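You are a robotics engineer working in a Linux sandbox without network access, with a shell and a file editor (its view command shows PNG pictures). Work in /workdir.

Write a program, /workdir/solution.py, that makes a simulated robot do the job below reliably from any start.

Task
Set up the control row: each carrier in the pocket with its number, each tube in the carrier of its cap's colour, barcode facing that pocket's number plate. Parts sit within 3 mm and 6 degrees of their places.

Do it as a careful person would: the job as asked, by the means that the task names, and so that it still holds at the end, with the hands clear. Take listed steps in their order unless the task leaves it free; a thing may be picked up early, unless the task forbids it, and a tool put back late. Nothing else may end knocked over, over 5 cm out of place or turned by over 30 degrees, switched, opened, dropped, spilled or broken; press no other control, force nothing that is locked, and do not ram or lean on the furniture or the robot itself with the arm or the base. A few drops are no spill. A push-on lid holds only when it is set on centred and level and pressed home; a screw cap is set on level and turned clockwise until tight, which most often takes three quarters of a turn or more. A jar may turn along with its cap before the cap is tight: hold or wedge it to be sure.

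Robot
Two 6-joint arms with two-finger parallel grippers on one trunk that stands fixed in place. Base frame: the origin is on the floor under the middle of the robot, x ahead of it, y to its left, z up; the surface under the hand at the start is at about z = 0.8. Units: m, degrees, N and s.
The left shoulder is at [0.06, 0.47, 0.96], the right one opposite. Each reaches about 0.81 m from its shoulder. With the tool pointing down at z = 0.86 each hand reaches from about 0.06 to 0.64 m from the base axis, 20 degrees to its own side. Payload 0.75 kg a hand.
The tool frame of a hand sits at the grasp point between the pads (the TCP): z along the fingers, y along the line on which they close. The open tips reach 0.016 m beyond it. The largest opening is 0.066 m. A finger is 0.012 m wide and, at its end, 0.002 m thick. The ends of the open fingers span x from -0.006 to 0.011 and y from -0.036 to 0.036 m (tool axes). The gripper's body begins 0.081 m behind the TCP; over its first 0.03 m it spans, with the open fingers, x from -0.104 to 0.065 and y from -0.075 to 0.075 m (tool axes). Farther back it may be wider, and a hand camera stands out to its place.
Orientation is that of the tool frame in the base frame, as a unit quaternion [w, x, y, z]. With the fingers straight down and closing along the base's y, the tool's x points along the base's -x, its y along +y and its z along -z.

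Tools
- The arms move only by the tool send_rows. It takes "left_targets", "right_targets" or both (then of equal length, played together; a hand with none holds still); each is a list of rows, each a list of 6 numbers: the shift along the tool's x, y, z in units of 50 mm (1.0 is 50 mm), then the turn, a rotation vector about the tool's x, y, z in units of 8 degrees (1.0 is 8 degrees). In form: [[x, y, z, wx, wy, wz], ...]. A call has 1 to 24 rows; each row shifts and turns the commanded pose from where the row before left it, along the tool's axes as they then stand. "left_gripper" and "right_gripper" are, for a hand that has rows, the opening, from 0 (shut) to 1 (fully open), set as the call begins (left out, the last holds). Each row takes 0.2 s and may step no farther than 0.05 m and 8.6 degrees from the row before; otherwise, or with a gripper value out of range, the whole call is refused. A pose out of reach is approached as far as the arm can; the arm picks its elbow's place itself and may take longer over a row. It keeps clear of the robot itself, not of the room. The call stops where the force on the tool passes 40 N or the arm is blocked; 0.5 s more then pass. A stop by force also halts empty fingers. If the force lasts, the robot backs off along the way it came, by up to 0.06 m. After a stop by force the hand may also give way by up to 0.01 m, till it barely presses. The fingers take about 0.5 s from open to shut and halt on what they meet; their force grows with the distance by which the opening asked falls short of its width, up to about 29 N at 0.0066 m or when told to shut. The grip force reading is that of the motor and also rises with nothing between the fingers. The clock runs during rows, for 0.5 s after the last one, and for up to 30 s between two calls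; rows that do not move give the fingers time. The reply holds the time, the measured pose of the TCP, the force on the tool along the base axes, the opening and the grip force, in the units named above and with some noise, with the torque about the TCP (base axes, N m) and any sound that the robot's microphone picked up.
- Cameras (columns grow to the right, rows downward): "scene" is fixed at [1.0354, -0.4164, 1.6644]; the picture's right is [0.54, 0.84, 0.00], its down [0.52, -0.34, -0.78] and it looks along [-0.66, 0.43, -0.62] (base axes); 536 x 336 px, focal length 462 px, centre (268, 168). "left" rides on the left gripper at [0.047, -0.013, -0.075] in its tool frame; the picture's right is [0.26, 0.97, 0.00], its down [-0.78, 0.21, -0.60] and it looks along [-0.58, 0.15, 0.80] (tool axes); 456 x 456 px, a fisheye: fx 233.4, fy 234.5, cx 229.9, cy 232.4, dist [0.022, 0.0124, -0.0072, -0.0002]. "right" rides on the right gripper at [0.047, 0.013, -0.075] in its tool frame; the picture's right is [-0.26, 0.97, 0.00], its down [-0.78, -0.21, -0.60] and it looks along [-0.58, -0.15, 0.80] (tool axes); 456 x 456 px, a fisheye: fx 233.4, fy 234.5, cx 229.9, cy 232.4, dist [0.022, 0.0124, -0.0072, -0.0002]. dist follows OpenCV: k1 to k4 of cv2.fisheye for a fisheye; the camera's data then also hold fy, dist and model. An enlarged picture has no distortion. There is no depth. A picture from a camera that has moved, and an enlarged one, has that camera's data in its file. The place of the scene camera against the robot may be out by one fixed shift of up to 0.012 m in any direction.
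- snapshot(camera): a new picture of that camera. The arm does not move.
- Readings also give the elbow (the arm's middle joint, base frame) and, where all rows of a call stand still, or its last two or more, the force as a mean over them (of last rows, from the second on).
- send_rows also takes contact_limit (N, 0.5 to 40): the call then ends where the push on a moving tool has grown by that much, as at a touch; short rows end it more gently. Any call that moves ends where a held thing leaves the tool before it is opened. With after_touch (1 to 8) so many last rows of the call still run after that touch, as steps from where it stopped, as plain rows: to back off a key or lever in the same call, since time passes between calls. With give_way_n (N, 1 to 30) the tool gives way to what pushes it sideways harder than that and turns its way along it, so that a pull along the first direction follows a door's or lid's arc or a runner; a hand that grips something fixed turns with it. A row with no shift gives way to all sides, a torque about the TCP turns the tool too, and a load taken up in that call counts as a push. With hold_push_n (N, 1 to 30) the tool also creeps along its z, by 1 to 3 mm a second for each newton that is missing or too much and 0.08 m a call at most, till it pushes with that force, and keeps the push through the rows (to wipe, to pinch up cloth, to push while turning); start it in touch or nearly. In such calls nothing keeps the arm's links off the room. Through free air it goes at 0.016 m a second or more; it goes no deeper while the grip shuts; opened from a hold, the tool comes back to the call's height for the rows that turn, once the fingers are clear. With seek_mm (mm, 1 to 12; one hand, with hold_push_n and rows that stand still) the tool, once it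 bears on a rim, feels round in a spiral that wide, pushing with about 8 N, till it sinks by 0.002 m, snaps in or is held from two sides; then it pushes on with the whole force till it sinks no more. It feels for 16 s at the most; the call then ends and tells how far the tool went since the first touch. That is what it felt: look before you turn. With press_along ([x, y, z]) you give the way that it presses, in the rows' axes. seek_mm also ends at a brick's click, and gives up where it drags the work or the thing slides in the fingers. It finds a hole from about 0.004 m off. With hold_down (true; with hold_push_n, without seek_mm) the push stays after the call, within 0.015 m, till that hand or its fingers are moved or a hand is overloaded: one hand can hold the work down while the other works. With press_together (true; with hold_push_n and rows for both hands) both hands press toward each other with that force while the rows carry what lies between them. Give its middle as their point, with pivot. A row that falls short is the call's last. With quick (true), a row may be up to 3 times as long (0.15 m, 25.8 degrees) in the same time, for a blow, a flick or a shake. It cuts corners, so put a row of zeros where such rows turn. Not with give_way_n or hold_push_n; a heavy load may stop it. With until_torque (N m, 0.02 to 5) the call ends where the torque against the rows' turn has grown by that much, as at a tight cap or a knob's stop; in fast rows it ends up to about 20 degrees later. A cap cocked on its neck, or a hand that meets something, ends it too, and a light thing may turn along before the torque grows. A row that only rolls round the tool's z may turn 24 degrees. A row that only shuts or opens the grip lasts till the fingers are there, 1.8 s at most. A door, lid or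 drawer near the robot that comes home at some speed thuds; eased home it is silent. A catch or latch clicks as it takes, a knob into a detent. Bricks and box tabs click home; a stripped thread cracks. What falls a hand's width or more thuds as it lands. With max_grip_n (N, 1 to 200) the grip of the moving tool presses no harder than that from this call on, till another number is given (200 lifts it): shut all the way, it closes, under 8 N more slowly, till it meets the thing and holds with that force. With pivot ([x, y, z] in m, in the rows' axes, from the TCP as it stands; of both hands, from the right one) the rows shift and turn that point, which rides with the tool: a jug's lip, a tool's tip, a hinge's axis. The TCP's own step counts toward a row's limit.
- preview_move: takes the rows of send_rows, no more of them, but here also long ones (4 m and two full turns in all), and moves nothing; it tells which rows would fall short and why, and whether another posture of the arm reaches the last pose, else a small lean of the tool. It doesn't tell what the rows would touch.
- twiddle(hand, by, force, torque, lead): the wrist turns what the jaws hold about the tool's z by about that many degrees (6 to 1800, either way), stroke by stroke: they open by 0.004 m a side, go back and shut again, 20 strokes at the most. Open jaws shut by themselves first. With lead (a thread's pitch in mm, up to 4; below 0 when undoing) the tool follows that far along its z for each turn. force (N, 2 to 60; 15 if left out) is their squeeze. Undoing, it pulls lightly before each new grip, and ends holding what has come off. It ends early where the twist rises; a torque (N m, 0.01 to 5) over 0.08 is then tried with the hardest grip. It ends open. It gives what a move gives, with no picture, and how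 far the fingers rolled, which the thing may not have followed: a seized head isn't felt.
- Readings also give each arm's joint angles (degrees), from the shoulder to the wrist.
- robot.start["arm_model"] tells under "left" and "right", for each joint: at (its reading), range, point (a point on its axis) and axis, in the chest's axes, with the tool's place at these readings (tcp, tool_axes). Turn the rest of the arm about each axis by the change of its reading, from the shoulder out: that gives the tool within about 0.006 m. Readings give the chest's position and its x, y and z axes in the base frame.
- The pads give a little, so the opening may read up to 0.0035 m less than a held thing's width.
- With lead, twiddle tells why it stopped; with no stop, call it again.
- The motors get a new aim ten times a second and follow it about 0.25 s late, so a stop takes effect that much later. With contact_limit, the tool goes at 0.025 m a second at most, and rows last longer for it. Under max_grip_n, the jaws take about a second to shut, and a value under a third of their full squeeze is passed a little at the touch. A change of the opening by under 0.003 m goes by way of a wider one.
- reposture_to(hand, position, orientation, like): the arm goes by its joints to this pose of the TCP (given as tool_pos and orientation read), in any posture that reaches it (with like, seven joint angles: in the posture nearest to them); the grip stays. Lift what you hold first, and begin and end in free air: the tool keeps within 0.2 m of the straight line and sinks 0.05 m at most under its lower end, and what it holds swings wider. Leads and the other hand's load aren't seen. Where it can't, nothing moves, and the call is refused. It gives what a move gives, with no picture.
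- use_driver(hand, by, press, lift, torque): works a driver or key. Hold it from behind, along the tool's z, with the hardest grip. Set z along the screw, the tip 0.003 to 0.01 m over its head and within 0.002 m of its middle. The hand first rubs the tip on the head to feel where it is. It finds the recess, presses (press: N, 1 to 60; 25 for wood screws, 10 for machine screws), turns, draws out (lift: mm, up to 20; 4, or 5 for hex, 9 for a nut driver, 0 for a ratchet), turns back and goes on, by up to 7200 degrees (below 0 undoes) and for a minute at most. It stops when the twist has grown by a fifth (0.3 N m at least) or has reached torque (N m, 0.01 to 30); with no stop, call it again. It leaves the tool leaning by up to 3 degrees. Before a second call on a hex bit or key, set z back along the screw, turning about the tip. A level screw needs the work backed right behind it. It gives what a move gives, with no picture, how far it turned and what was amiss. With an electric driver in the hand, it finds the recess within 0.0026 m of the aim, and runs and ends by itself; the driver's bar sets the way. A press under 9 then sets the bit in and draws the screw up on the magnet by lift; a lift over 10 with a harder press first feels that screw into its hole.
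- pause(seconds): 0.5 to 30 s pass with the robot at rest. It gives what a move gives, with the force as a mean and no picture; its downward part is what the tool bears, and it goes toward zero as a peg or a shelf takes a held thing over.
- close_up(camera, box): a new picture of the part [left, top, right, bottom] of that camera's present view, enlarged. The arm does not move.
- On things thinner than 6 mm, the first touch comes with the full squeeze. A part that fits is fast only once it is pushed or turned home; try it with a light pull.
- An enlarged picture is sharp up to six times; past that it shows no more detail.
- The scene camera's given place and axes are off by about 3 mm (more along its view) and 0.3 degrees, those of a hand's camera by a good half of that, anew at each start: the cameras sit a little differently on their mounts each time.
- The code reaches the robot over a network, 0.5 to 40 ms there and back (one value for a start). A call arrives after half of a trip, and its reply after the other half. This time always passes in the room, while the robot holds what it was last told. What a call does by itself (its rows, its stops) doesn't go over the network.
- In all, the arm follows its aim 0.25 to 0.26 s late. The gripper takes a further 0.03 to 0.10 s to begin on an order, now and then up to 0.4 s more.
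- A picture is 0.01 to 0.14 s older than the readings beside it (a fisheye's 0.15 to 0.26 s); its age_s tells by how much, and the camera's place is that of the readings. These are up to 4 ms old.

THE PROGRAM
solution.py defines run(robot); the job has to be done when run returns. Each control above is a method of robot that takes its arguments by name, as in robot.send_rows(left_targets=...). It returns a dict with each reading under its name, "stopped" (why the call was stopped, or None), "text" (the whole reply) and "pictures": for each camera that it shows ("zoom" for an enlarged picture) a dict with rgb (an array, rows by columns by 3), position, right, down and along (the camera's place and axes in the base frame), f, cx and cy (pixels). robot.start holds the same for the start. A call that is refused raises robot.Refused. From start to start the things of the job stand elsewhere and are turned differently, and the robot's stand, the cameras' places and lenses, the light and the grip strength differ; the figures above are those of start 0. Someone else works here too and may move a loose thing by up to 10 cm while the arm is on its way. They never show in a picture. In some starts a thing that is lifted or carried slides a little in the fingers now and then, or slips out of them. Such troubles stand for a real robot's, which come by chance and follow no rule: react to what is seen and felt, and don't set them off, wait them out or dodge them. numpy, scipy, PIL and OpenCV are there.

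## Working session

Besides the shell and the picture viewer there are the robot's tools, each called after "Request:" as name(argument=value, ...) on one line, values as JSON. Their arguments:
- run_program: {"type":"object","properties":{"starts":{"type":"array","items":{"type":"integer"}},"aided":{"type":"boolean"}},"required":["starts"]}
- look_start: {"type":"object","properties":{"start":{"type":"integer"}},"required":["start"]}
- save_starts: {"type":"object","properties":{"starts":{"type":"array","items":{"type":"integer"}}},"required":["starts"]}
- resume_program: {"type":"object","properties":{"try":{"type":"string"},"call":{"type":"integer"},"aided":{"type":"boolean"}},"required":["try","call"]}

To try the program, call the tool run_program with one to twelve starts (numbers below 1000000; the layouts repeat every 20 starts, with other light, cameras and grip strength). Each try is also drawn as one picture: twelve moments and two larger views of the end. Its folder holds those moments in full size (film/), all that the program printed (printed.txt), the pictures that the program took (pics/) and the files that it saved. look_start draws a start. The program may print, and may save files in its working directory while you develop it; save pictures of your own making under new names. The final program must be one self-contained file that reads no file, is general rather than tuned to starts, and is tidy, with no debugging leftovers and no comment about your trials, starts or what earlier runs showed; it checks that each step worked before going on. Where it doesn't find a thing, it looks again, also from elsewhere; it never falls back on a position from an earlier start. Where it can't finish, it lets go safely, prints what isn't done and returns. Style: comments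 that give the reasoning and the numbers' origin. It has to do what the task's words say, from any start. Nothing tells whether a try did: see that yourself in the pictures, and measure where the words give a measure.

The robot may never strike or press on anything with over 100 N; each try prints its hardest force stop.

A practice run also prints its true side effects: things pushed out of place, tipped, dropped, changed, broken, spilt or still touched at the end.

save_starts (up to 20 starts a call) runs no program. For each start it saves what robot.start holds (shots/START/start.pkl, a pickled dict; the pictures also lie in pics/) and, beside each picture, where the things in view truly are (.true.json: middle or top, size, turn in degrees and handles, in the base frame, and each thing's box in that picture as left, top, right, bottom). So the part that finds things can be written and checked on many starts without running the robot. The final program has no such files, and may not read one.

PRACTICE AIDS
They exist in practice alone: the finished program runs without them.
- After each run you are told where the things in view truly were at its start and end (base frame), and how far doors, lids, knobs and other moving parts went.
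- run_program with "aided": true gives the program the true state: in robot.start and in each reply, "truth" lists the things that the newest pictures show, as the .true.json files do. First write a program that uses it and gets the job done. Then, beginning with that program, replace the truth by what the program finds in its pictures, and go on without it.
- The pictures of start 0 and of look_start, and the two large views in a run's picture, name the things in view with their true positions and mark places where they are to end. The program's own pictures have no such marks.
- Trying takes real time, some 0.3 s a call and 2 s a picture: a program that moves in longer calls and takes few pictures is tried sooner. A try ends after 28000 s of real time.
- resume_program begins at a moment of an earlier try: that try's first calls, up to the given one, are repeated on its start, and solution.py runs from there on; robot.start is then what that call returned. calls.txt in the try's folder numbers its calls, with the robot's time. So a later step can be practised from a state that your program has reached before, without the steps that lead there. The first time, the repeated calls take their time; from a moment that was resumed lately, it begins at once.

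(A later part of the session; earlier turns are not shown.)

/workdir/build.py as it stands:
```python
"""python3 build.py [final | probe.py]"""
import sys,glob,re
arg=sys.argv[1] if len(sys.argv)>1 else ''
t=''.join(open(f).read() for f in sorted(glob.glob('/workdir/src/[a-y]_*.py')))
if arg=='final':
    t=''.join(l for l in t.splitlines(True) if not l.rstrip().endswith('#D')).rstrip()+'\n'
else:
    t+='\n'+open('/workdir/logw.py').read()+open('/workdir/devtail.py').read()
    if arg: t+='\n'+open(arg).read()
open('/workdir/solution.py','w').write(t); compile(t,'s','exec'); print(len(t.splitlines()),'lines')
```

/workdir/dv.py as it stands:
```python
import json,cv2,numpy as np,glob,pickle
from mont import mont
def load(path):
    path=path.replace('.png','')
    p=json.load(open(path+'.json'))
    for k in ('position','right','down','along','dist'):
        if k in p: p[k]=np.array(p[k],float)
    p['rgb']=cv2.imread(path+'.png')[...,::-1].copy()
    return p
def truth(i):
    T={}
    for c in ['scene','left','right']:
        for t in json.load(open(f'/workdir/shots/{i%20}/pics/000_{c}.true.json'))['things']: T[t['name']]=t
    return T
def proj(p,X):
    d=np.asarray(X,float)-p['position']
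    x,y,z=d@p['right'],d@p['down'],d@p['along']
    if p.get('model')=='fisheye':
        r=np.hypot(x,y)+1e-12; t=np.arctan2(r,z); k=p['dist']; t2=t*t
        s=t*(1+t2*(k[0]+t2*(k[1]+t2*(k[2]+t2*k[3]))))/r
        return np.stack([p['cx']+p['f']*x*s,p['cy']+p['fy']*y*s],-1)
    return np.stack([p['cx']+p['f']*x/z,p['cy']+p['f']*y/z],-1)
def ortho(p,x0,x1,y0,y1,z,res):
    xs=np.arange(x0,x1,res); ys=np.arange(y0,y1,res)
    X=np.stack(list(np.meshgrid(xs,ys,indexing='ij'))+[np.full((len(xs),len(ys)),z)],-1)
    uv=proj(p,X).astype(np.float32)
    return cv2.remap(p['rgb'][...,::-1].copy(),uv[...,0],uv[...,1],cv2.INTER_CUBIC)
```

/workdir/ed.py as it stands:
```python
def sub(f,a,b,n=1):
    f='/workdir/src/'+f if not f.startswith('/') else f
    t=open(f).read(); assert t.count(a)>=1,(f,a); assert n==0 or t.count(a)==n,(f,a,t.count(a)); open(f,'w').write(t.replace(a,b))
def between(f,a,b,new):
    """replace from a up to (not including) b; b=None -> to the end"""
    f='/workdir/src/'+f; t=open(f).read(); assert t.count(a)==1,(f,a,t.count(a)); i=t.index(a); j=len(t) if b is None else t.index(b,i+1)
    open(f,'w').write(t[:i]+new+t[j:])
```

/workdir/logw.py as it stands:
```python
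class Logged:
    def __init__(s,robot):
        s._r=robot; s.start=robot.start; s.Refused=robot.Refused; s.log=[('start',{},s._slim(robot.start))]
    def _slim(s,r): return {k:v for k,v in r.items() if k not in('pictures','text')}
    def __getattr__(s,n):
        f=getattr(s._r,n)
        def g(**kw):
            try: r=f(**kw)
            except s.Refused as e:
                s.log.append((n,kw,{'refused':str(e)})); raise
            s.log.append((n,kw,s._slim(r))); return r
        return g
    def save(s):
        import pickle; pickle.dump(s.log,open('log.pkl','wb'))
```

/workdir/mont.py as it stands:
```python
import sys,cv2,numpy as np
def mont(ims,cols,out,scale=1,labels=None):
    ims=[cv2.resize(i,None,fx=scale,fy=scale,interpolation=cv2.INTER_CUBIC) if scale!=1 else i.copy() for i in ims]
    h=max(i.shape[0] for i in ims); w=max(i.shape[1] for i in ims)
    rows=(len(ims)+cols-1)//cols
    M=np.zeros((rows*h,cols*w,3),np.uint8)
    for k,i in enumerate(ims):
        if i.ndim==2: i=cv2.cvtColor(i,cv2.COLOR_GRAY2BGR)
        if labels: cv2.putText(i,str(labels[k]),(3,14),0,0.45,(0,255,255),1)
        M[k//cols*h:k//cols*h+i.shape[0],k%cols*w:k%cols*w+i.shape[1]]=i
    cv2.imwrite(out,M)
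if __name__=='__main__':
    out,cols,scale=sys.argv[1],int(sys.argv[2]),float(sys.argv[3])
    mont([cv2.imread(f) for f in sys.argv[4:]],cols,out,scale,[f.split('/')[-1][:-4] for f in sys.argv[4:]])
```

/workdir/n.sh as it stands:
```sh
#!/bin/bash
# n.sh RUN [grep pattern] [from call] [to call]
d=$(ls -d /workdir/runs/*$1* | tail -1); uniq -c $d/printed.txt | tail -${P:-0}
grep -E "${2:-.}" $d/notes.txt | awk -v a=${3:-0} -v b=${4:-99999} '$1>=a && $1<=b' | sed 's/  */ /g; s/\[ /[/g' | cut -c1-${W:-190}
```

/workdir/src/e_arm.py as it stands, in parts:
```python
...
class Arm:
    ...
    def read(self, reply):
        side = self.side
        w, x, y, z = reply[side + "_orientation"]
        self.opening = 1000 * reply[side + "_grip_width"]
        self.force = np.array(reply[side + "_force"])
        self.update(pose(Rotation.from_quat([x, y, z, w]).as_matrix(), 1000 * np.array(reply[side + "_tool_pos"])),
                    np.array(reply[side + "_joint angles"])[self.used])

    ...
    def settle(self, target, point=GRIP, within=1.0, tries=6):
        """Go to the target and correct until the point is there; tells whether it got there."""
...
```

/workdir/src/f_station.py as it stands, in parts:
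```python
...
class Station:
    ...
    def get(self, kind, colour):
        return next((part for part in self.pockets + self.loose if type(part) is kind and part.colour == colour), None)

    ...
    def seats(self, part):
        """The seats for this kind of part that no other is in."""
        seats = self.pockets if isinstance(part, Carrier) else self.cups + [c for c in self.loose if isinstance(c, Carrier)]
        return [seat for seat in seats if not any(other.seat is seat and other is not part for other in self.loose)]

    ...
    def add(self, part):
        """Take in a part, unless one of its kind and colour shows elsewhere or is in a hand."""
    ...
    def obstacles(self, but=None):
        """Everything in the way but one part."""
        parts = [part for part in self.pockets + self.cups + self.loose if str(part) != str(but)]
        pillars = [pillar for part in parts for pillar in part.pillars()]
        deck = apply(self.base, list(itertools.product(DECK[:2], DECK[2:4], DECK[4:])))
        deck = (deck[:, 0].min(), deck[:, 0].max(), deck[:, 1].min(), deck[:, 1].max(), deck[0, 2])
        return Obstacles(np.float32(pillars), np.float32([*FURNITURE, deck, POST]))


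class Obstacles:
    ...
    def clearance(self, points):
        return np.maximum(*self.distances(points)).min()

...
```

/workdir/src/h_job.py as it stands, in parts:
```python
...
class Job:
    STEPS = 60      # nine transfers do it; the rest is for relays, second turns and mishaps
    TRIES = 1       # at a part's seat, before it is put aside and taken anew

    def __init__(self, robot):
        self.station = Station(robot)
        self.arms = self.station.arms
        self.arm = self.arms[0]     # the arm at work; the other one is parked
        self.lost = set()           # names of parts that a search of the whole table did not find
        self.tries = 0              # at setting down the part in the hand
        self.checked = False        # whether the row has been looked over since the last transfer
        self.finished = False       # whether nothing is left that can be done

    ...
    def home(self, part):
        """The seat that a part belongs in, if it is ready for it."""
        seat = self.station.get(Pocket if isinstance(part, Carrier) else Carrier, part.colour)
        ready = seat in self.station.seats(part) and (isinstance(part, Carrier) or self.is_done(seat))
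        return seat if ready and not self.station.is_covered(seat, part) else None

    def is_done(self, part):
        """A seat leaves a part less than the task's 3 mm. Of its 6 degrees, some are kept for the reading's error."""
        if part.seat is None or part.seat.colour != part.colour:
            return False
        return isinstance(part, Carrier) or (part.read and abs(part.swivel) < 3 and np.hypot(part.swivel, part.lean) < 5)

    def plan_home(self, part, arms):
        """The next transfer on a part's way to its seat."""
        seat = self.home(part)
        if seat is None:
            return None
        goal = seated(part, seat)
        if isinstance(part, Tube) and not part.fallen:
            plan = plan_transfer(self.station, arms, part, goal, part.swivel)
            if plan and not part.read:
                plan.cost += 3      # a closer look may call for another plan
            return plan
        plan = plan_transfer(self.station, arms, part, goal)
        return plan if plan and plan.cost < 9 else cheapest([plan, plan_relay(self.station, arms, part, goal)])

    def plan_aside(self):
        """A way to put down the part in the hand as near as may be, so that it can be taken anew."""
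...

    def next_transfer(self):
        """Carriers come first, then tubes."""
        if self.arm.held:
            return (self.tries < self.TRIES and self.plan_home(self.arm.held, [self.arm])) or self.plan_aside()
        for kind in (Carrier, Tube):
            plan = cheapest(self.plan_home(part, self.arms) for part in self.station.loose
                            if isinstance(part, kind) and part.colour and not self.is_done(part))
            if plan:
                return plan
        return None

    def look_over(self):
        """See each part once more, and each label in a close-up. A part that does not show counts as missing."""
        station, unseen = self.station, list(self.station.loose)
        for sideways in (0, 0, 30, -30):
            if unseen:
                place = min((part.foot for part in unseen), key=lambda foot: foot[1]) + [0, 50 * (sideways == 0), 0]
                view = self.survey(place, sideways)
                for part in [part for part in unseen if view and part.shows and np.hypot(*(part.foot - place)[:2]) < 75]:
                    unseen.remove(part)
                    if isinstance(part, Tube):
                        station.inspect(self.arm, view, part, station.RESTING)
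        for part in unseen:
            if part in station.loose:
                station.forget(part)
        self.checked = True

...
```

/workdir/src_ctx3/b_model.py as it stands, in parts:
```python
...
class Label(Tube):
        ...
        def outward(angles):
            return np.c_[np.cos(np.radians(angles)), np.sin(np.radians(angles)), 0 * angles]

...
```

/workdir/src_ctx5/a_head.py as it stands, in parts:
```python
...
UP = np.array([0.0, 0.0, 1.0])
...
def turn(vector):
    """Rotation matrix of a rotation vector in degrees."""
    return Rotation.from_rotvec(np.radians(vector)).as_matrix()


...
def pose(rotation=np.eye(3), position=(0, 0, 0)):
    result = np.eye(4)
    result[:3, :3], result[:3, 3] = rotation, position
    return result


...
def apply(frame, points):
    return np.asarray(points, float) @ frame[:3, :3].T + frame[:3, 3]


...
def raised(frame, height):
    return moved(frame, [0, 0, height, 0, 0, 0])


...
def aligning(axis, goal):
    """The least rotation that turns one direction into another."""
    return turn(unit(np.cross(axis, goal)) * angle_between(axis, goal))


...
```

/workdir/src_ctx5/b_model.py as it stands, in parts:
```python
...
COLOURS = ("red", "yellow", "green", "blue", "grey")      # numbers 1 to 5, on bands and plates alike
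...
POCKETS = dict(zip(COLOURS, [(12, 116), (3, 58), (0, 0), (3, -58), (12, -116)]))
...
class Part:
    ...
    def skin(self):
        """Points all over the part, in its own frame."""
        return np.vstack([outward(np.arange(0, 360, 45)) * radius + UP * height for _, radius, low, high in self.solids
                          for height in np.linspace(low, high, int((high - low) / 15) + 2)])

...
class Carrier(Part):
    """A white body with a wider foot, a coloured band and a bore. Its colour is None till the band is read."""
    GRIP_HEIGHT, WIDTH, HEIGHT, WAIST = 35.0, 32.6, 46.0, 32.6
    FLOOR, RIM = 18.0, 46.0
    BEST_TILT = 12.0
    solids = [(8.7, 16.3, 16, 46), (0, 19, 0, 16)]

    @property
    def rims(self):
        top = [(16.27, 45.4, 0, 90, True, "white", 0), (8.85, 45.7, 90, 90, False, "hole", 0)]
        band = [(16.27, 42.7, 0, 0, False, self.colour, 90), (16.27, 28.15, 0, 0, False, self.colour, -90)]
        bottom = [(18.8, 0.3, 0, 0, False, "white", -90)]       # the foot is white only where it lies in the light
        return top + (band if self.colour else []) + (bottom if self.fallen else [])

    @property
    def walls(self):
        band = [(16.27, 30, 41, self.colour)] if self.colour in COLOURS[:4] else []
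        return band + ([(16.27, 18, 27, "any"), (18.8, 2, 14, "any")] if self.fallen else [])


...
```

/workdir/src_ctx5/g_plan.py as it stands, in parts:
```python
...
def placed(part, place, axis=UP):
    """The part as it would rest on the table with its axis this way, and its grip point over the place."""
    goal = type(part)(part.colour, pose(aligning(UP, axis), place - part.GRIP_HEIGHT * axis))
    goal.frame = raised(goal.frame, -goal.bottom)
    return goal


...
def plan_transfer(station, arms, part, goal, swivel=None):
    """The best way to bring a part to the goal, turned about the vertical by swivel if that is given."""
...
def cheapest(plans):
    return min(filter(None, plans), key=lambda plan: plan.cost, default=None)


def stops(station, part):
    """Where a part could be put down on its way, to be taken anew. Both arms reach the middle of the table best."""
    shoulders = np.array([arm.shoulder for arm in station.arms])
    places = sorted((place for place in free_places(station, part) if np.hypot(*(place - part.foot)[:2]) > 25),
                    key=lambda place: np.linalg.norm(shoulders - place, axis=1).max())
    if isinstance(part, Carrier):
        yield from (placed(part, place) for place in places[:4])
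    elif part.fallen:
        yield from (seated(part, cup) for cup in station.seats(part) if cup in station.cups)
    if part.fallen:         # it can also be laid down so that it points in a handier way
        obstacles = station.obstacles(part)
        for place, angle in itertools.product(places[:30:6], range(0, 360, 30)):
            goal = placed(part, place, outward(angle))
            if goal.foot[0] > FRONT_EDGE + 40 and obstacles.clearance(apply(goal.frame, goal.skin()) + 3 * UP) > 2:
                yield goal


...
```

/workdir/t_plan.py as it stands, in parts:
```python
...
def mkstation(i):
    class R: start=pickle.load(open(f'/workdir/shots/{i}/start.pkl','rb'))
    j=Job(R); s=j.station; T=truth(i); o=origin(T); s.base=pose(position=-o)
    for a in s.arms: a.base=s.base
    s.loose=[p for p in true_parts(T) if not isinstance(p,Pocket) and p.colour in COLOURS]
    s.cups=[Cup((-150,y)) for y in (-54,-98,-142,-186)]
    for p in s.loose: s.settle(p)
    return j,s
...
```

```bash
cd /workdir && W=200 ./n.sh 022_start18 'PLAN|TROUBLE|PLACED|MISSING|forget|add|DROP' | sed -n 1,90p | awk '!/MISSING/ || ++n<6'
```

```text
4 add blue carrier [-149.9 115.7 -0.0] 0.00 44 1.00
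4 add red carrier [-85.7 170.8 -0.0] 0.00 44 1.00
4 add green carrier [-62.6 -199.1 -0.0] 0.00 44 1.00
4 add yellow carrier [-153.7 19.4 -0.0] 0.00 44 1.00
4 add yellow tube [-151.3 -185.8 5.0] 0.00 30 1.00
4 add blue tube [-151.2 -141.7 5.0] 0.00 30 1.00
4 add red tube [-151.2 -97.6 5.0] 0.00 31 1.00
4 add green tube [-151.0 -53.7 5.0] 0.00 32 1.00
6 add grey carrier [28.0 204.6 -0.0] 0.00 43 1.00
15 PLAN red carrier left red pocket [12.0 116.0 4.3] [0.00 0.00 1.00] cost 0.72 h 35.00 tilt 24 -40 -40
38 PLACED red carrier red pocket [-0.26 0.24 0.00] 0.00 0.86 0.00
38 PLAN yellow carrier left yellow pocket [3.0 58.0 4.3] [0.00 0.00 1.00] cost 2.63 h 35.00 tilt 30 -60 -70
65 PLACED yellow carrier yellow pocket [-1.50 1.56 0.00] 0.00 0.95 0.00
65 PLAN blue carrier right blue pocket [3.0 -58.0 4.3] [0.00 0.00 1.00] cost 3.84 h 35.00 tilt 30 60 45
121 PLACED blue carrier blue pocket [0.57 -0.42 0.00] 0.00 0.94 0.00
121 PLAN green carrier right green pocket [0.0 0.0 4.3] [0.00 0.00 1.00] cost 2.58 h 35.00 tilt 30 60 65
136 DROP green carrier [-59.8 -41.8 25.7]
140 TROUBLE the right arm did not get there (stopped in row 5 (right hand): the held thing left the tool; the commanded pose is now the measured one)
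144 forget green carrier
144 add green carrier [-49.2 -42.3 22.8] 80.11 83 0.89
144 PLAN grey carrier left None [-165.0 40.0 0.0] [0.00 0.00 1.00] cost 7.68 h 35.00 tilt 18 -25 -50
170 PLACED grey carrier None [0.65 -1.47 0.00] 0.00 0.92 0.00
170 PLAN grey carrier right grey pocket [12.0 -116.0 4.3] [0.00 0.00 1.00] cost 2.32 h 35.00 tilt 18 55 45
194 PLACED grey carrier grey pocket [0.81 0.38 0.00] 0.00 0.99 0.00
194 PLAN blue tube right blue carrier [3.8 -59.2 22.5] [0.00 0.00 1.00] cost 3.83 h 73.00 tilt 30 5 5
198 PLAN blue tube right blue carrier [3.8 -59.2 22.5] [0.00 0.00 1.00] cost 2.42 h 73.00 tilt 30 -10 55
240 PLACED blue tube blue carrier [-0.03 -0.06 0.00] 0.18 0.78 0.21
240 PLAN yellow tube right yellow carrier [2.1 58.9 22.3] [0.00 0.00 1.00] cost 7.00 h 73.00 tilt 48 20 20
244 PLAN yellow tube right yellow carrier [2.1 58.9 22.3] [0.00 0.00 1.00] cost 3.11 h 73.00 tilt 42 5 40
278 PLACED yellow tube yellow carrier [-0.92 0.04 0.00] 0.08 0.85 0.20
278 PLAN red tube left red carrier [12.1 116.2 22.4] [0.00 0.00 1.00] cost 10.22 h 73.00 tilt 42 -55 -55
295 DROP red tube [-26.8 95.8 64.5]
298 TROUBLE the red tube slipped out of the fingers
301 forget red tube
301 MISSING red tube [12.3 116.0]
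304 MISSING red tube (5, 130)
306 MISSING red tube (5, 15)
308 add red tube [-26.5 96.0 3.9] 0.96 62 0.79
308 PLAN red tube left red carrier [12.1 116.2 22.4] [0.00 0.00 1.00] cost 26.79 h 73.00 tilt 42 -105 10
347 PLACED red tube red carrier [2.0 2.1 0.0] 2.93 0.95 162.93
347 PLAN red tube left red carrier [11.4 115.7 22.4] [0.00 0.00 1.00] cost 25.13 h 73.00 tilt 42 -95 10
386 PLACED red tube red carrier [3.0 0.8 0.0] 2.50 0.90 91.84
386 PLAN red tube left red carrier [10.6 115.7 22.4] [0.00 0.00 1.00] cost 4.73 h 73.00 tilt 36 -85 5
390 PLAN red tube left red carrier [10.6 115.9 22.4] [0.00 0.00 1.00] cost 1.77 h 73.00 tilt 36 -85 5
427 PLACED red tube red carrier [-0.97 0.20 0.00] 0.17 0.79 1.11
```

View /workdir/runs/022_start18/film.png

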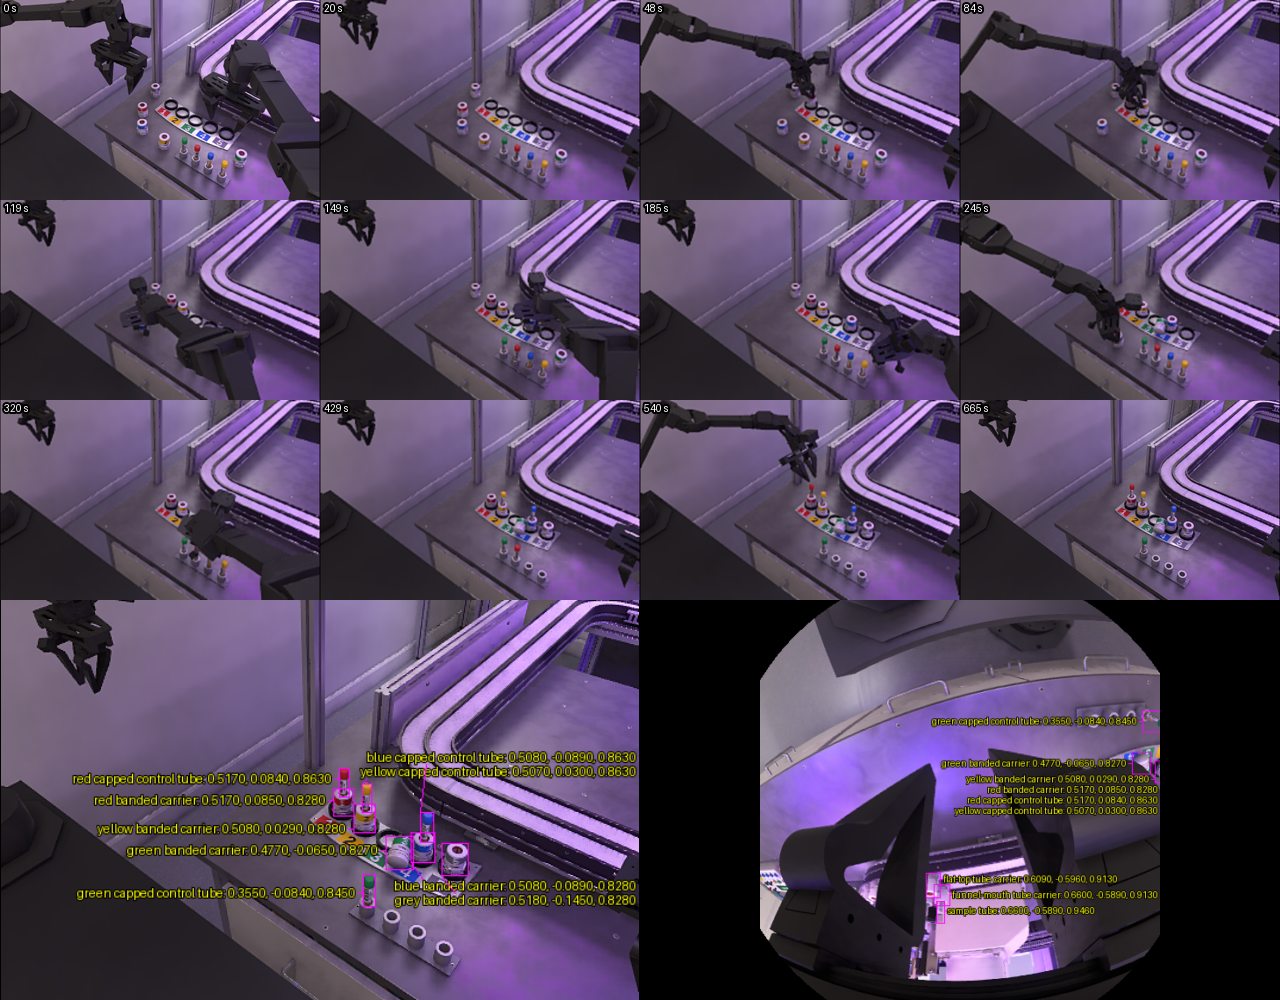

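```bash
cd /workdir && cat t_p2.py; cat t_plan.py; cat dv2.py | head -70
```

```text
exec(open('/workdir/t_plan.py').read().split("if __name__")[0])
import multiprocessing as mp
def job(a):
    i,kind,k=a; j,s=mkstation(i); rnd=np.random.default_rng(100*i+k)
    c=COLOURS[k%4]
    for p in s.loose:
        if isinstance(p,Carrier) and (kind is Tube or p.colour!=c): p.frame=pose(position=(*POCKETS[p.colour],4.3)); s.settle(p)
    p=s.get(kind,c); p.seat=None; p.steady=False; ob=s.obstacles(p); ob.boxes[1,4]=ob.tops[len(ob.pillars)+1]=0
    while True:
        place=np.array([rnd.uniform(-135,-30),rnd.uniform(-170,120),0]); ang=rnd.uniform(-180,180)
        g=placed(p,place,outward(ang)); 
        if ob.clearance(apply(g.frame,g.skin())+UP*1)>.5: break
    p.frame=raised(g.frame,4.6*(max(place[0],g.foot[0])>-60))
    t0=time.time(); out=[]
    for n in range(4):
        q=j.plan_home(p,s.arms)
        if q is None: out.append('NONE'); break
        out.append(f"{q.arm.side[0]}{'cup' if isinstance(q.goal.seat,Cup) else 'home' if q.goal.seat else ('lay' if q.goal.fallen else 'stand')}({q.cost:.0f},h{q.height:.0f},t{q.tilt},{q.first},{q.second})")
        p.frame=q.goal.frame; s.settle(p)
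        if p.seat: break
    return f"{i} {p} {place[:2].round()} {ang:.0f} {time.time()-t0:.0f}s "+' '.join(out)
if __name__=='__main__':
    for l in mp.Pool(2).map(job,[(i,{'t':Tube,'c':Carrier}[sys.argv[1]],k) for i in (0,8,16) for k in range(int(sys.argv[2]))]): print(l)
exec(open('/workdir/dv2.py').read())
def mkstation(i):
    class R: start=pickle.load(open(f'/workdir/shots/{i}/start.pkl','rb'))
    j=Job(R); s=j.station; T=truth(i); o=origin(T); s.base=pose(position=-o)
    for a in s.arms: a.base=s.base
    s.loose=[p for p in true_parts(T) if not isinstance(p,Pocket) and p.colour in COLOURS]
    s.cups=[Cup((-150,y)) for y in (-54,-98,-142,-186)]
    for p in s.loose: s.settle(p)
    return j,s
if __name__=='__main__':
  for i in map(int,sys.argv[1:]):
    j,s=mkstation(i); t0=time.time(); out=[]
    for p in s.loose:
        if isinstance(p,Tube): p.frame=p.frame@pose(turn(UP*({'red':-40,'yellow':-125,'green':-80,'blue':-155}[p.colour]-90))); p.read=True
    for k in range(14):
        p=j.next_transfer()
        if p is None: break
        for a in s.arms: a.parked=a is not p.arm
        out.append(f"{str(p.part)[:3]}{type(p.part).__name__[0]}{p.arm.side[0]}{'' if p.goal.seat else '*'}({p.cost:.0f},{p.tilt})")
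        sw=p.second-p.first
        if isinstance(p.part,Tube): sw+=np.clip(wrap(p.part.swivel-sw),-10,10)
        p.part.frame=pose(turn(UP*sw)@p.part.frame[:3,:3],p.goal.foot); s.settle(p.part)
    print(i,f'{time.time()-t0:.0f}s',' '.join(out),'LEFT',[str(p) for p in s.loose if not j.is_done(p)])
import glob,json,pickle,sys,time
for f in sorted(glob.glob('/workdir/src/[a-y]_*.py')): exec(compile(open(f).read(),f,'exec'))
from dv import load,truth
from mont import mont
np.set_printoptions(precision=2,suppress=True,linewidth=170)
def read_tool(r,h):
    q=r[h+'_orientation']; return pose(Rotation.from_quat([*q[1:],q[0]]).as_matrix(),1000*np.array(r[h+'_tool_pos']))
def origin(T):
    o=np.array(T['red capped control tube']['centre'])*1000+[150.6,97.7,0]; o[2]=800; return o
def true_parts(T):
    o=origin(T)
    P=[Pocket(c,pose(position=[*POCKETS[c],0])) for c in COLOURS]
    for n,t in T.items():
        c=np.array(t['centre'])*1000-o
        if 'banded' in n: P.append(Carrier(n.split()[0],pose(position=c-[0,0,23])))
        if 'control' in n: P.append(Tube(n.split()[0],pose(position=c-[0,0,40])))
    return P
NOTES=[]
def note(*a): NOTES.append(a)
def keep(*a): pass
def keep_zoom(*a): pass
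def check(*a): pass
def shots(run):
    log=pickle.load(open(run+'/log.pkl','rb')); last=log[0][2]; out=[]
    fs=sorted((f for f in glob.glob(run+'/pics/*.png') if '/000_' not in f),key=lambda f:int(f.split('/')[-1].split('_')[0]))
    for i,(n,kw,r) in enumerate(log):
        if 'left_tool_pos' in r: last=r
        if n in('snapshot','close_up') and 'refused' not in r:
            out.append((i,kw['camera'],fs[len(out)],last))
    return out
def mkview(h,f,r):
    return View(load(f),read_tool(r,h),r[h+'_grip_width']*1000) if h!='scene' else View(load(f))
def draw(view,parts,scale=2,fingers=False,others=()):
    im=cv2.resize(np.clip(view.rgb[...,::-1],0,255).astype(np.uint8),None,fx=scale,fy=scale,interpolation=cv2.INTER_CUBIC)
    px=lambda u: tuple((((u+.5)*scale-.5)*16).astype(int))
    if parts:
        o=Outline(view,parts,others)
        if len(o.points):
            off,st=o.search(1.5)
            for u,a,s in zip(o.pixels,off,st): cv2.circle(im,px(u),int(12+3*scale),(0,255,0) if abs(a)<.9 and s>8 else (0,128,255),-1,cv2.LINE_AA,4)
    if fingers:
        for side in(-1,1):
            c=apply(view.tool,finger_corners(view.opening,side)).reshape(-1,4,3)
            for k in range(4):
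                for a,b in zip(c[:,k],c[1:,k]):
                    for u in view.project(np.linspace(a,b,25)): cv2.circle(im,px(u),14,(255,255,0),-1,cv2.LINE_AA,4)
    return im
def chain0(m,q):
    T=np.eye(4); P=[];A=[]
    for j in (0,1,3,4,5,6):
        p=np.array(m['point'][j])*1000+[0,0,960]; a=unit(np.array(m['axis'][j])); P.append(apply(T,p)); A.append(T[:3,:3]@a)
        T=T@motion(np.r_[0,0,0,a*(q[j]-m['at'][j])],p)
    tcp=T@pose(np.array(m['tool_axes']).T,np.array(m['tcp'])*1000+[0,0,960]); P=np.array(P);A=np.array(A)
    return tcp,np.c_[np.radians(np.cross(A,tcp[:3,3]-P)),A].T,P,A
def plot(series,title='',w=520,h=330):
    im=np.full((h,w,3),255,np.uint8); A=np.vstack([np.c_[s[0],s[1]] for s in series]); lo,hi=A.min(0),A.max(0)+1e-9
    f=lambda x,y:(int(45+(x-lo[0])/(hi[0]-lo[0])*(w-55)),int(h-20-(y-lo[1])/(hi[1]-lo[1])*(h-40)))
    for ax in(0,1):
        st=10**np.floor(np.log10((hi[ax]-lo[ax])/4)); st*=5 if (hi[ax]-lo[ax])/st>20 else 2 if (hi[ax]-lo[ax])/st>10 else 1
        for t in np.arange(np.ceil(lo[ax]/st)*st,hi[ax],st):
            a,b=(f(t,lo[1]),f(t,hi[1])) if ax==0 else (f(lo[0],t),f(hi[0],t)); cv2.line(im,a,b,(225,225,225)); cv2.putText(im,f'{t:.3g}' if abs(t)>1e-9 else '0',(a[0]-8,h-5) if ax==0 else (2,a[1]+4),0,.35,(0,0,0))
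    for s,c in zip(series,[(0,0,255),(0,160,0),(255,0,0),(0,170,220),(200,0,200),(90,90,90)]*9):
        p=[f(x,y) for x,y in zip(s[0],s[1])]
        for a in p: cv2.circle(im,a,2,c,-1)
        if len(s)<3:
            for a,b in zip(p,p[1:]): cv2.line(im,a,b,c,1,cv2.LINE_AA)
    cv2.putText(im,title,(50,13),0,.45,(0,0,0)); return im
def mkparts(L):
    out=[]
    for k,c,f in L:
```

```bash
cd /workdir && cat > e1.py <<'EOF'
from ed import *
sub('b_model.py','''    FLOOR, RIM = 18.0, 46.0
''','''    SPARE_GRIPS = (23.0,)
    FLOOR, RIM = 18.0, 46.0
''')
sub('g_plan.py','''    elif part.fallen:
        yield from (seated''','''    else:
        yield from (seated''')
sub('h_job.py','''        seat = self.home(part)
        if seat is None:
            return None
''','''        seat = self.home(part)
        if seat is None and isinstance(part, Tube) and part.fallen:       # it can wait in the rack
            seat = next((cup for cup in self.station.seats(part) if isinstance(cup, Cup)), None)
        if seat is None:
            return None
''')
between('h_job.py','    def next_transfer(self):','    def look_over','''    def plan_room(self, part):
        """For a fallen part that the hand cannot get at: a way to put a neighbour aside, its tube first."""
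        station = self.station
        distances = {other: np.hypot(*(other.foot - part.grip_point)[:2]) for other in station.loose
                     if other.steady and not isinstance(other.seat, Cup) and all(tube.seat is not other for tube in station.loose)}
        for other in sorted(distances, key=distances.get):
            if distances[other] < 65 and self.shifts < self.SHIFTS:
                plan = cheapest(plan_transfer(station, self.arms, other, stop) for stop in stops(station, other))
                if plan:
                    self.shifts += 1
                    return plan
        return None

    def next_transfer(self):
        """What has fallen comes first, before others are set round it; then carriers, then tubes."""
        if self.arm.held:
            return (self.tries < self.TRIES and self.plan_home(self.arm.held, [self.arm])) or self.plan_aside()
        left = [part for part in self.station.loose if part.colour and not self.is_done(part)]
        for part in left:
            if part.fallen and (plan := self.plan_home(part, self.arms) or self.plan_room(part)):
                return plan
        for kind in (Carrier, Tube):
            if plan := cheapest(self.plan_home(part, self.arms) for part in left if isinstance(part, kind) and not part.fallen):
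                return plan
        return None

''')
sub('h_job.py','''    TRIES = 1       # at a part's seat, before it is put aside and taken anew
''','''    TRIES = 1       # at a part's seat, before it is put aside and taken anew
    SHIFTS = 6      # of neighbours, to make room at fallen parts
''')
sub('h_job.py','''        self.checked = False        # whether the row''','''        self.shifts = 0
        self.checked = False        # whether the row''')
EOF
python3 e1.py && cat > t_p3.py <<'EOF'
exec(open('/workdir/t_plan.py').read().split("if __name__")[0])
import multiprocessing as mp
def job(a):
    i,kind,k=a; j,s=mkstation(i); rnd=np.random.default_rng(100*i+k)
    c=COLOURS[k%4]
    for p in s.loose:
        if isinstance(p,Carrier) and (kind is Tube or p.colour!=c): p.frame=pose(position=(*POCKETS[p.colour],4.3)); s.settle(p)
    for p in s.loose:
        if isinstance(p,Tube):
            p.read=True; p.frame=pose(turn(UP*180),p.foot)
            if kind is Tube and p.colour!=c and rnd.random()<.5: p.frame=pose(turn(UP*180),(*POCKETS[p.colour],22.3)); s.settle(p)
    p=s.get(kind,c); p.seat=None; p.steady=False; ob=s.obstacles(p); ob.boxes[1,4]=ob.tops[len(ob.pillars)+1]=0
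    while True:
        place=np.array([rnd.uniform(-50,40),POCKETS[c][1]+rnd.uniform(-50,50),0]); ang=rnd.uniform(-180,180)
        g=placed(p,place,outward(ang)); g.frame=raised(g.frame,4.6+rnd.choice([0,0,5]))
        if ob.clearance(apply(g.frame,g.skin())+UP*1)>.5: break
    p.frame=g.frame
    t0=time.time(); out=[]
    for n in range(16):
        q=j.next_transfer()
        if q is None: out.append('NONE'); break
        out.append(f"{'*' if q.part is p else str(q.part)[:3]+type(q.part).__name__[0]}{q.arm.side[0]}{'cup' if isinstance(q.goal.seat,Cup) else 'home' if q.goal.seat else ('lay' if q.goal.fallen else 'stand')}({q.cost:.0f},h{q.height:.0f},t{q.tilt})")
        q.part.frame=pose(turn(UP*180)) @ pose(q.goal.frame[:3,:3]) if not q.goal.fallen else q.goal.frame; q.part.frame[:3,3]=q.goal.foot; s.settle(q.part)
        if p.steady: break
    return f"{i} {p} {place[:2].round()} {ang:.0f} {time.time()-t0:.0f}s "+' '.join(out)
if __name__=='__main__':
    for l in mp.Pool(2).imap(job,[(i,{'t':Tube,'c':Carrier}[sys.argv[1]],k) for i in (0,18,9) for k in range(int(sys.argv[2]))]): print(l,flush=True)
EOF
export OMP_NUM_THREADS=1; timeout 550 python3 t_p3.py c 6
```

```text
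0 red carrier [-50. 152.] -168 11s *lhome(13,h35,t-42)
0 yellow carrier [-36. 105.] 6 20s *llay(20,h35,t0) *lhome(12,h35,t-24)
0 green carrier [-45. -23.] 57 11s *lhome(17,h35,t-30)
0 blue carrier [-42. -84.] 108 10s *lhome(16,h35,t-36)
0 red carrier [-34. 153.] 16 10s *lhome(12,h35,t-30)
0 yellow carrier [-45.  46.] -33 20s *llay(21,h35,t6) *lhome(12,h35,t-24)
18 red carrier [-21. 143.] 87 10s *lhome(13,h35,t-30)
18 yellow carrier [-36.  17.] -71 21s *llay(28,h35,t30) *lhome(12,h35,t-36)
18 green carrier [-39. -15.] -108 22s *rlay(27,h35,t12) *lhome(14,h35,t-30)
18 blue carrier [-36. -44.] -40 18s *rlay(32,h35,t0) *rhome(14,h35,t-36)
18 red carrier [-39.  90.] -21 20s *llay(21,h35,t12) *lhome(11,h35,t-30)
18 yellow carrier [-31.  84.] -52 18s *llay(25,h35,t18) *lhome(12,h35,t-36)
9 red carrier [-33. 117.] -59 15s *llay(21,h35,t12) *lhome(11,h35,t-36)
9 yellow carrier [-40. 107.] 24 15s *llay(23,h35,t18) *lhome(11,h35,t-42)
9 green carrier [-41.  44.] 93 17s *rlay(43,h23,t48) *lhome(14,h35,t-24)
9 blue carrier [-39. -39.] 30 12s *rlay(38,h35,t30) *lhome(20,h35,t-30)
9 red carrier [ 17. 163.] -13 15s *llay(22,h35,t18) *lhome(11,h35,t-36)
9 yellow carrier [-40.  56.] -113 16s *llay(31,h35,t24) *lhome(11,h35,t-42)
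```

```bash
cd /workdir && export OMP_NUM_THREADS=1; timeout 570 python3 t_p3.py t 6
```

```text
0 red tube [-39. 133.] 53 8s *lhome(13,h73,t-24)
0 yellow tube [-36. 105.] 6 12s *llay(23,h73,t6) *lhome(11,h73,t-24)
0 green tube [-42.  10.] 82 20s *rlay(32,h50,t24) *lhome(12,h73,t-30)
0 blue tube [-47. -37.] -45 7s *rhome(19,h50,t-24)
0 red tube [-43. 127.] -44 6s *lhome(15,h50,t-24)
0 yellow tube [-50.  58.] -23 11s *llay(21,h73,t0) *lhome(11,h73,t-24)
18 red tube [-21. 143.] 87 11s *lhome(15,h73,t-48)
18 yellow tube [-45.  31.] 42 19s *rlay(26,h73,t24) *lhome(11,h73,t-30)
18 green tube [-39.  14.] 48 16s *rlay(27,h50,t18) *lhome(12,h73,t-30)
18 blue tube [-25. -92.] 50 18s *rlay(30,h50,t12) *lhome(13,h73,t-24)
18 red tube [-10. 153.] -74 18s *llay(21,h73,t12) *lhome(10,h73,t-30)
18 yellow tube [-45.  65.] -58 14s *llay(24,h73,t18) *lhome(10,h73,t-30)
9 red tube [-35. 142.] -1 12s *llay(22,h73,t6) *lhome(10,h73,t-30)
9 yellow tube [-40. 107.] 24 13s *llay(25,h73,t12) *lhome(10,h73,t-30)
9 green tube [-45.   4.] -88 14s *llay(40,h32,t-18) *lhome(10,h73,t-30)
9 blue tube [ -49. -101.] 88 15s *rlay(27,h73,t30) *lhome(12,h73,t-24)
9 red tube [ 23. 151.] -150 13s *llay(35,h50,t18) *lhome(10,h73,t-30)
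9 yellow tube [-33.  29.] 50 19s *rlay(38,h50,t30) *lhome(13,h73,t-30)
```

```bash
cd /workdir && grep -n "plan_room\|SPARE_GRIPS" src/*.py | head && cat > t_p4.py <<'EOF'
exec(open('/workdir/t_plan.py').read().split("if __name__")[0])
import multiprocessing as mp
CASES=[(18,Carrier,'green',(-49.2,-42.3,22.8),(0.93,0.33,0.17)),
       (18,Tube,'green',(-40,-29,14),(1,0,0.06)),(18,Tube,'green',(38,-29,14),(-1,0,0.06)),
       (0,Tube,'yellow',(-30,29,14),(1,0,0.06)),(9,Tube,'blue',(34,-100,11),(-0.1,1,0.02)),(9,Tube,'red',(-24,40,11),(0.05,1,0.02))]
def job(a):
    i,kind,c,foot,axis=a; j,s=mkstation(i)
    for p in s.loose:
        if isinstance(p,Carrier) and (kind is Tube or p.colour!=c): p.frame=pose(position=(*POCKETS[p.colour],4.3)); s.settle(p)
    for p in s.loose:
        if isinstance(p,Tube):
            p.read=True; p.frame=pose(turn(UP*180),p.foot)
            if kind is Tube and p.colour!=c: p.frame=pose(turn(UP*180),(*POCKETS[p.colour],22.3)); s.settle(p)
    p=s.get(kind,c); p.seat=None; p.steady=False; p.frame=pose(aligning(UP,np.array(axis)),foot)
    t0=time.time(); out=[]
    for n in range(16):
        q=j.next_transfer()
        if q is None: out.append('NONE'); break
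        out.append(f"{'*' if q.part is p else str(q.part)[:3]+type(q.part).__name__[0]}{q.arm.side[0]}{'cup' if isinstance(q.goal.seat,Cup) else 'home' if q.goal.seat else ('lay' if q.goal.fallen else 'stand')}({q.cost:.0f},h{q.height:.0f},t{q.tilt})")
        q.part.frame=pose(turn(UP*180)) @ pose(q.goal.frame[:3,:3]) if not q.goal.fallen else q.goal.frame; q.part.frame[:3,3]=q.goal.foot; s.settle(q.part)
        if p.steady: break
    return f"{i} {p} {foot} {time.time()-t0:.0f}s "+' '.join(out)
if __name__=='__main__':
    for l in mp.Pool(2).imap(job,CASES): print(l,flush=True)
EOF
export OMP_NUM_THREADS=1; timeout 550 python3 t_p4.py
```

```text
src/b_model.py:42:    SPARE_GRIPS = ()                        # other heights to take it at when it has fallen
src/b_model.py:169:    SPARE_GRIPS = (23.0,)
src/b_model.py:190:    SPARE_GRIPS = (50.0, 32.0, 14.0)
src/g_plan.py:96:    for height, arm in itertools.product((part.GRIP_HEIGHT, *(part.SPARE_GRIPS if part.fallen else ())), arms):
src/h_job.py:331:    def plan_room(self, part):
src/h_job.py:350:            if part.fallen and (plan := self.plan_home(part, self.arms) or self.plan_room(part)):
18 green carrier (-49.2, -42.3, 22.8) 169s bluTrhome(3,h73,t30) bluTrcup(2,h73,t30) bluTrhome(3,h73,t30) bluTrcup(2,h73,t30) bluTrhome(3,h73,t30) bluTrcup(2,h73,t30) bluTrhome(3,h73,t30) bluTrcup(2,h73,t30) bluTrhome(3,h73,t30) bluTrcup(2,h73,t30) bluTrhome(3,h73,t30) bluTrcup(2,h73,t30) bluTrhome(3,h73,t30) yelTrhome(6,h73,t48) redTlhome(7,h73,t42) NONE
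18 green tube (-40, -29, 14) 48s bluTrcup(2,h73,t30) bluCrstand(3,h35,t18) greCrstand(5,h35,t30) *rlay(32,h73,t36) *lcup(12,h73,t-30)
18 green tube (38, -29, 14) 8s *rhome(11,h73,t-42)
0 yellow tube (-30, 29, 14) 40s yelClstand(4,h35,t6) greTlcup(2,h73,t30) *llay(28,h73,t18) *lcup(10,h73,t-36)
9 blue tube (34, -100, 11) 100s greTlcup(5,h73,t42) greClstand(11,h35,t48) bluCrstand(7,h35,t36) bluCrhome(7,h35,t36) bluCrstand(7,h35,t36) bluCrhome(7,h35,t36) bluCrstand(7,h35,t36) bluCrhome(7,h35,t36) bluCrstand(7,h35,t36) bluCrhome(7,h35,t36) greClhome(11,h35,t48) greTlhome(5,h73,t48) NONE
9 red tube (-24, 40, 11) 116s redClstand(3,h35,t24) yelTlcup(3,h73,t36) yelClstand(4,h35,t30) redClhome(3,h35,t24) redClstand(3,h35,t24) redClhome(3,h35,t24) redClstand(3,h35,t24) redClhome(3,h35,t24) redClstand(3,h35,t24) redClhome(3,h35,t24) yelClhome(5,h35,t30) yelTlhome(3,h73,t36) NONE
```

```bash
cd /workdir && cat > e1.py <<'EOF'
from ed import *
between('h_job.py','    def plan_room(self, part):','    def next_transfer','''    def plan_room(self, part):
        """For a fallen part that the hand cannot get at: a way to put a neighbour aside, its tube first."""
        station = self.station
        free = [other for other in station.loose if other.steady and all(tube.seat is not other for tube in station.loose)]
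        distances = {other: np.hypot(*(other.foot - part.grip_point)[:2]) for other in free}
        for other in sorted(free, key=distances.get):
            if distances[other] < 65 and not isinstance(other.seat, Cup) and str(other) not in self.shifted:
                if plan := cheapest(plan_transfer(station, self.arms, other, stop) for stop in stops(station, other)):
                    self.shifted.add(str(other))
                    return plan
        return None

''')
sub('h_job.py','''    SHIFTS = 6      # of neighbours, to make room at fallen parts
''','')
sub('h_job.py','''        self.shifts = 0
''','''        self.shifted = set()        # names of parts that have made room once, so that they don't go to and fro
''')
sub('f_station.py','''        """Everything in the way but one part."""
        parts = [part for part in self.pockets + self.cups + self.loose if str(part) != str(but)]
        pillars = [pillar for part in parts for pillar in part.pillars()]
''','''        """Everything in the way but one part. A fallen part counts as thinner, since it rolls aside at a touch."""
        parts = [part for part in self.pockets + self.cups + self.loose if str(part) != str(but)]
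        pillars = [(x, y, radius - 6 * part.fallen, top) for part in parts for x, y, radius, top in part.pillars()]
''')
EOF
python3 e1.py; sed -i 's/(9,Tube,.blue.,(34,-100,11),(-0.1,1,0.02)),(9,Tube,.red.,(-24,40,11),(0.05,1,0.02))/(9,Tube,"blue",(45,-110,7),(-0.1,1,0.02)),(9,Tube,"red",(-33,40,11),(0.1,1,0.02))/' t_p4.py; export OMP_NUM_THREADS=1; timeout 550 python3 t_p4.py
```

```text
18 green carrier (-49.2, -42.3, 22.8) 26s bluCrstand(8,h35,t18) *rlay(25,h35,t30) *lhome(13,h35,t-30)
18 green tube (-40, -29, 14) 44s bluTrcup(2,h73,t30) bluCrstand(3,h35,t18) greCrstand(4,h35,t30) *rlay(32,h73,t36) *lcup(12,h73,t-30)
18 green tube (38, -29, 14) 9s *rhome(11,h73,t-42)
0 yellow tube (-30, 29, 14) 33s yelClstand(4,h35,t6) greTlcup(2,h73,t30) *llay(28,h73,t18) *lcup(10,h73,t-36)
9 blue tube (45, -110, 7) 44s bluCrstand(7,h35,t36) greTlcup(5,h73,t42) greCrstand(9,h35,t42) bluCrhome(7,h35,t36) greClhome(11,h35,t48) greTlhome(5,h73,t48) NONE
9 red tube (-33, 40, 11) 45s redClstand(3,h35,t24) yelTlcup(3,h73,t36) yelClstand(4,h35,t30) redClhome(3,h35,t24) yelClhome(5,h35,t30) yelTlhome(3,h73,t36) NONE
```

```bash
cd /workdir && ls runs/022_start18 | head -20; python3 build.py
```

```text
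calls.txt
film
film.png
keep.pkl
log.pkl
notes.txt
pics
printed.txt
solution.py
2039 lines
```

Request:
run_program(starts=[1000,1001,1003,1004,1005,1007,1008,1010,1011,1012], aided=true)

```text
start 1000: the simulator could not run this start; take another

start 1001: the simulator could not run this start; take another

start 1003: the simulator could not run this start; take another

start 1004: the simulator could not run this start; take another

start 1005: the simulator could not run this start; take another

start 1007: the simulator could not run this start; take another

start 1008: the simulator could not run this start; take another

start 1010: the simulator could not run this start; take another

start 1011: the simulator could not run this start; take another

start 1012: the simulator could not run this start; take another
```

Request:
run_program(starts=[1006,1013], aided=true)

```text
start 1006: the program ran to its end; ended at 500 s after 392 calls; force stops 0; side effects: none; picture: runs/024_start1006/film.png
truly, at the start (base frame, m): red banded carrier middle [0.364, 0.016, 0.823], turned -2.0 degrees; yellow banded carrier middle [0.284, 0.029, 0.823], turned 166.0 degrees; green banded carrier middle [0.36, -0.049, 0.823], turned 31.0 degrees; blue banded carrier middle [0.301, 0.141, 0.823], turned -35.0 degrees; grey banded carrier middle [0.387, 0.187, 0.823], turned 147.0 degrees; red capped control tube middle [0.305, -0.128, 0.845], turned -40.0 degrees; yellow capped control tube middle [0.305, -0.216, 0.845], turned -125.0 degrees; green capped control tube middle [0.305, -0.084, 0.845], turned -80.0 degrees; blue capped control tube middle [0.305, -0.172, 0.845], turned -155.0 degrees; far left drawer middle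 [0.378, -0.056, 0.626], slid to 0.0 (shut 0.0, open 0.36)
truly, at the end (base frame, m): red banded carrier middle [0.468, 0.085, 0.828], turned 10.0 degrees; yellow banded carrier middle [0.459, 0.028, 0.828], turned 160.0 degrees; green banded carrier middle [0.456, -0.03, 0.828], turned 29.0 degrees; blue banded carrier middle [0.459, -0.088, 0.828], turned -41.0 degrees; grey banded carrier middle [0.467, -0.146, 0.828], turned 112.0 degrees; red capped control tube middle [0.468, 0.085, 0.863], turned -92.0 degrees; yellow capped control tube middle [0.46, 0.028, 0.863], turned -91.0 degrees; green capped control tube middle [0.456, -0.03, 0.863], turned -90.0 degrees; blue capped control tube middle [0.46, -0.087, 0.863], turned -89.0 degrees; flat-top tube carrier middle [0.559, -0.596, 0.913], turned -65.0 degrees; sample tube middle [0.61, -0.589, 0.946], turned -30.0 degrees; funnel-mouth tube carrier middle [0.61, -0.589, 0.913], turned -80.0 degrees
truly, parts that move: far left drawer slides from 0 (shut) to 360 (open) mm: 0 at the start, 0 to 0 on the way, 0 at the end
The control row is set up.

start 1013: the program ran to its end; ended at 428 s after 350 calls; force stops 0; side effects: none; picture: runs/024_start1013/film.png
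truly, at the start (base frame, m): red banded carrier middle [0.427, 0.223, 0.823], turned -9.0 degrees; yellow banded carrier middle [0.292, 0.037, 0.823], turned -139.0 degrees; green banded carrier middle [0.369, 0.089, 0.823], turned 78.0 degrees; blue banded carrier middle [0.31, 0.257, 0.823], turned 44.0 degrees; grey banded carrier middle [0.315, 0.174, 0.823], turned -104.0 degrees; red capped control tube middle [0.305, -0.078, 0.845], turned -40.0 degrees; yellow capped control tube middle [0.305, -0.166, 0.845], turned -125.0 degrees; green capped control tube middle [0.305, -0.034, 0.845], turned -80.0 degrees; blue capped control tube middle [0.305, -0.122, 0.845], turned -155.0 degrees; far left drawer middle [0.378, -0.006, 0.626], slid to 0.0 (shut 0.0, open 0.36); pack of surface wipes middle [0.37, 0.0, 0.609], turned -93.0 degrees
truly, at the end (base frame, m): red banded carrier middle [0.467, 0.135, 0.828], turned -13.0 degrees; yellow banded carrier middle [0.459, 0.077, 0.828], turned -145.0 degrees; green banded carrier middle [0.456, 0.019, 0.828], turned 69.0 degrees; blue banded carrier middle [0.458, -0.039, 0.828], turned 51.0 degrees; grey banded carrier middle [0.468, -0.096, 0.828], turned -159.0 degrees; red capped control tube middle [0.467, 0.134, 0.863], turned -91.0 degrees; yellow capped control tube middle [0.46, 0.078, 0.863], turned -91.0 degrees; green capped control tube middle [0.456, 0.018, 0.863], turned -91.0 degrees; blue capped control tube middle [0.459, -0.04, 0.863], turned -91.0 degrees; flat-top tube carrier middle [0.559, -0.546, 0.913], turned -65.0 degrees; sample tube middle [0.61, -0.539, 0.946], turned -30.0 degrees; funnel-mouth tube carrier middle [0.61, -0.539, 0.913], turned -80.0 degrees
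truly, parts that move: far left drawer slides from 0 (shut) to 360 (open) mm: 0 at the start, 0 to 0 on the way, 0 at the end; middle left drawer slides from 0 (shut) to 360 (open) mm: 0 at the start, 0 to 0 on the way, 0 at the end
The control row is set up.
```

```bash
cd /workdir; ls -t runs | head -5; df -h /workdir /tmp | cat; du -sh runs; free -m; ps aux --sort=-%cpu | head -5
```

```text
024_start1006
024_start1013
022_start3
022_start19
022_start1002
Filesystem      Size  Used Avail Use% Mounted on
/dev/vda        252G  3.6G   78G   5% /
/dev/vda        252G  3.6G   78G   5% /
2.2G	runs
               total        used        free      shared  buff/cache   available
Mem:            3991         367        3481          13         385        3624
Swap:              0           0           0
USER       PID %CPU %MEM    VSZ   RSS TTY      STAT START   TIME COMMAND
root         1  0.7  0.3  68892 14268 ?        S<Ll 16:46   2:27 /process_api --firecracker-init --addr 0.0.0.0:2024 --max-ws-buffer-size 32768 --block-local-connections --log-vsock-port 5002 --control-vsock-port 5001 --listen-vsock-port 2024 --tcp-readiness-only --auth-required
root      4908  0.2  0.0      0     0 ?        I    22:16   0:02 [kdamond.0]
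root        41  0.1  0.0      0     0 ?        SN   16:46   0:21 [khugepaged]
```

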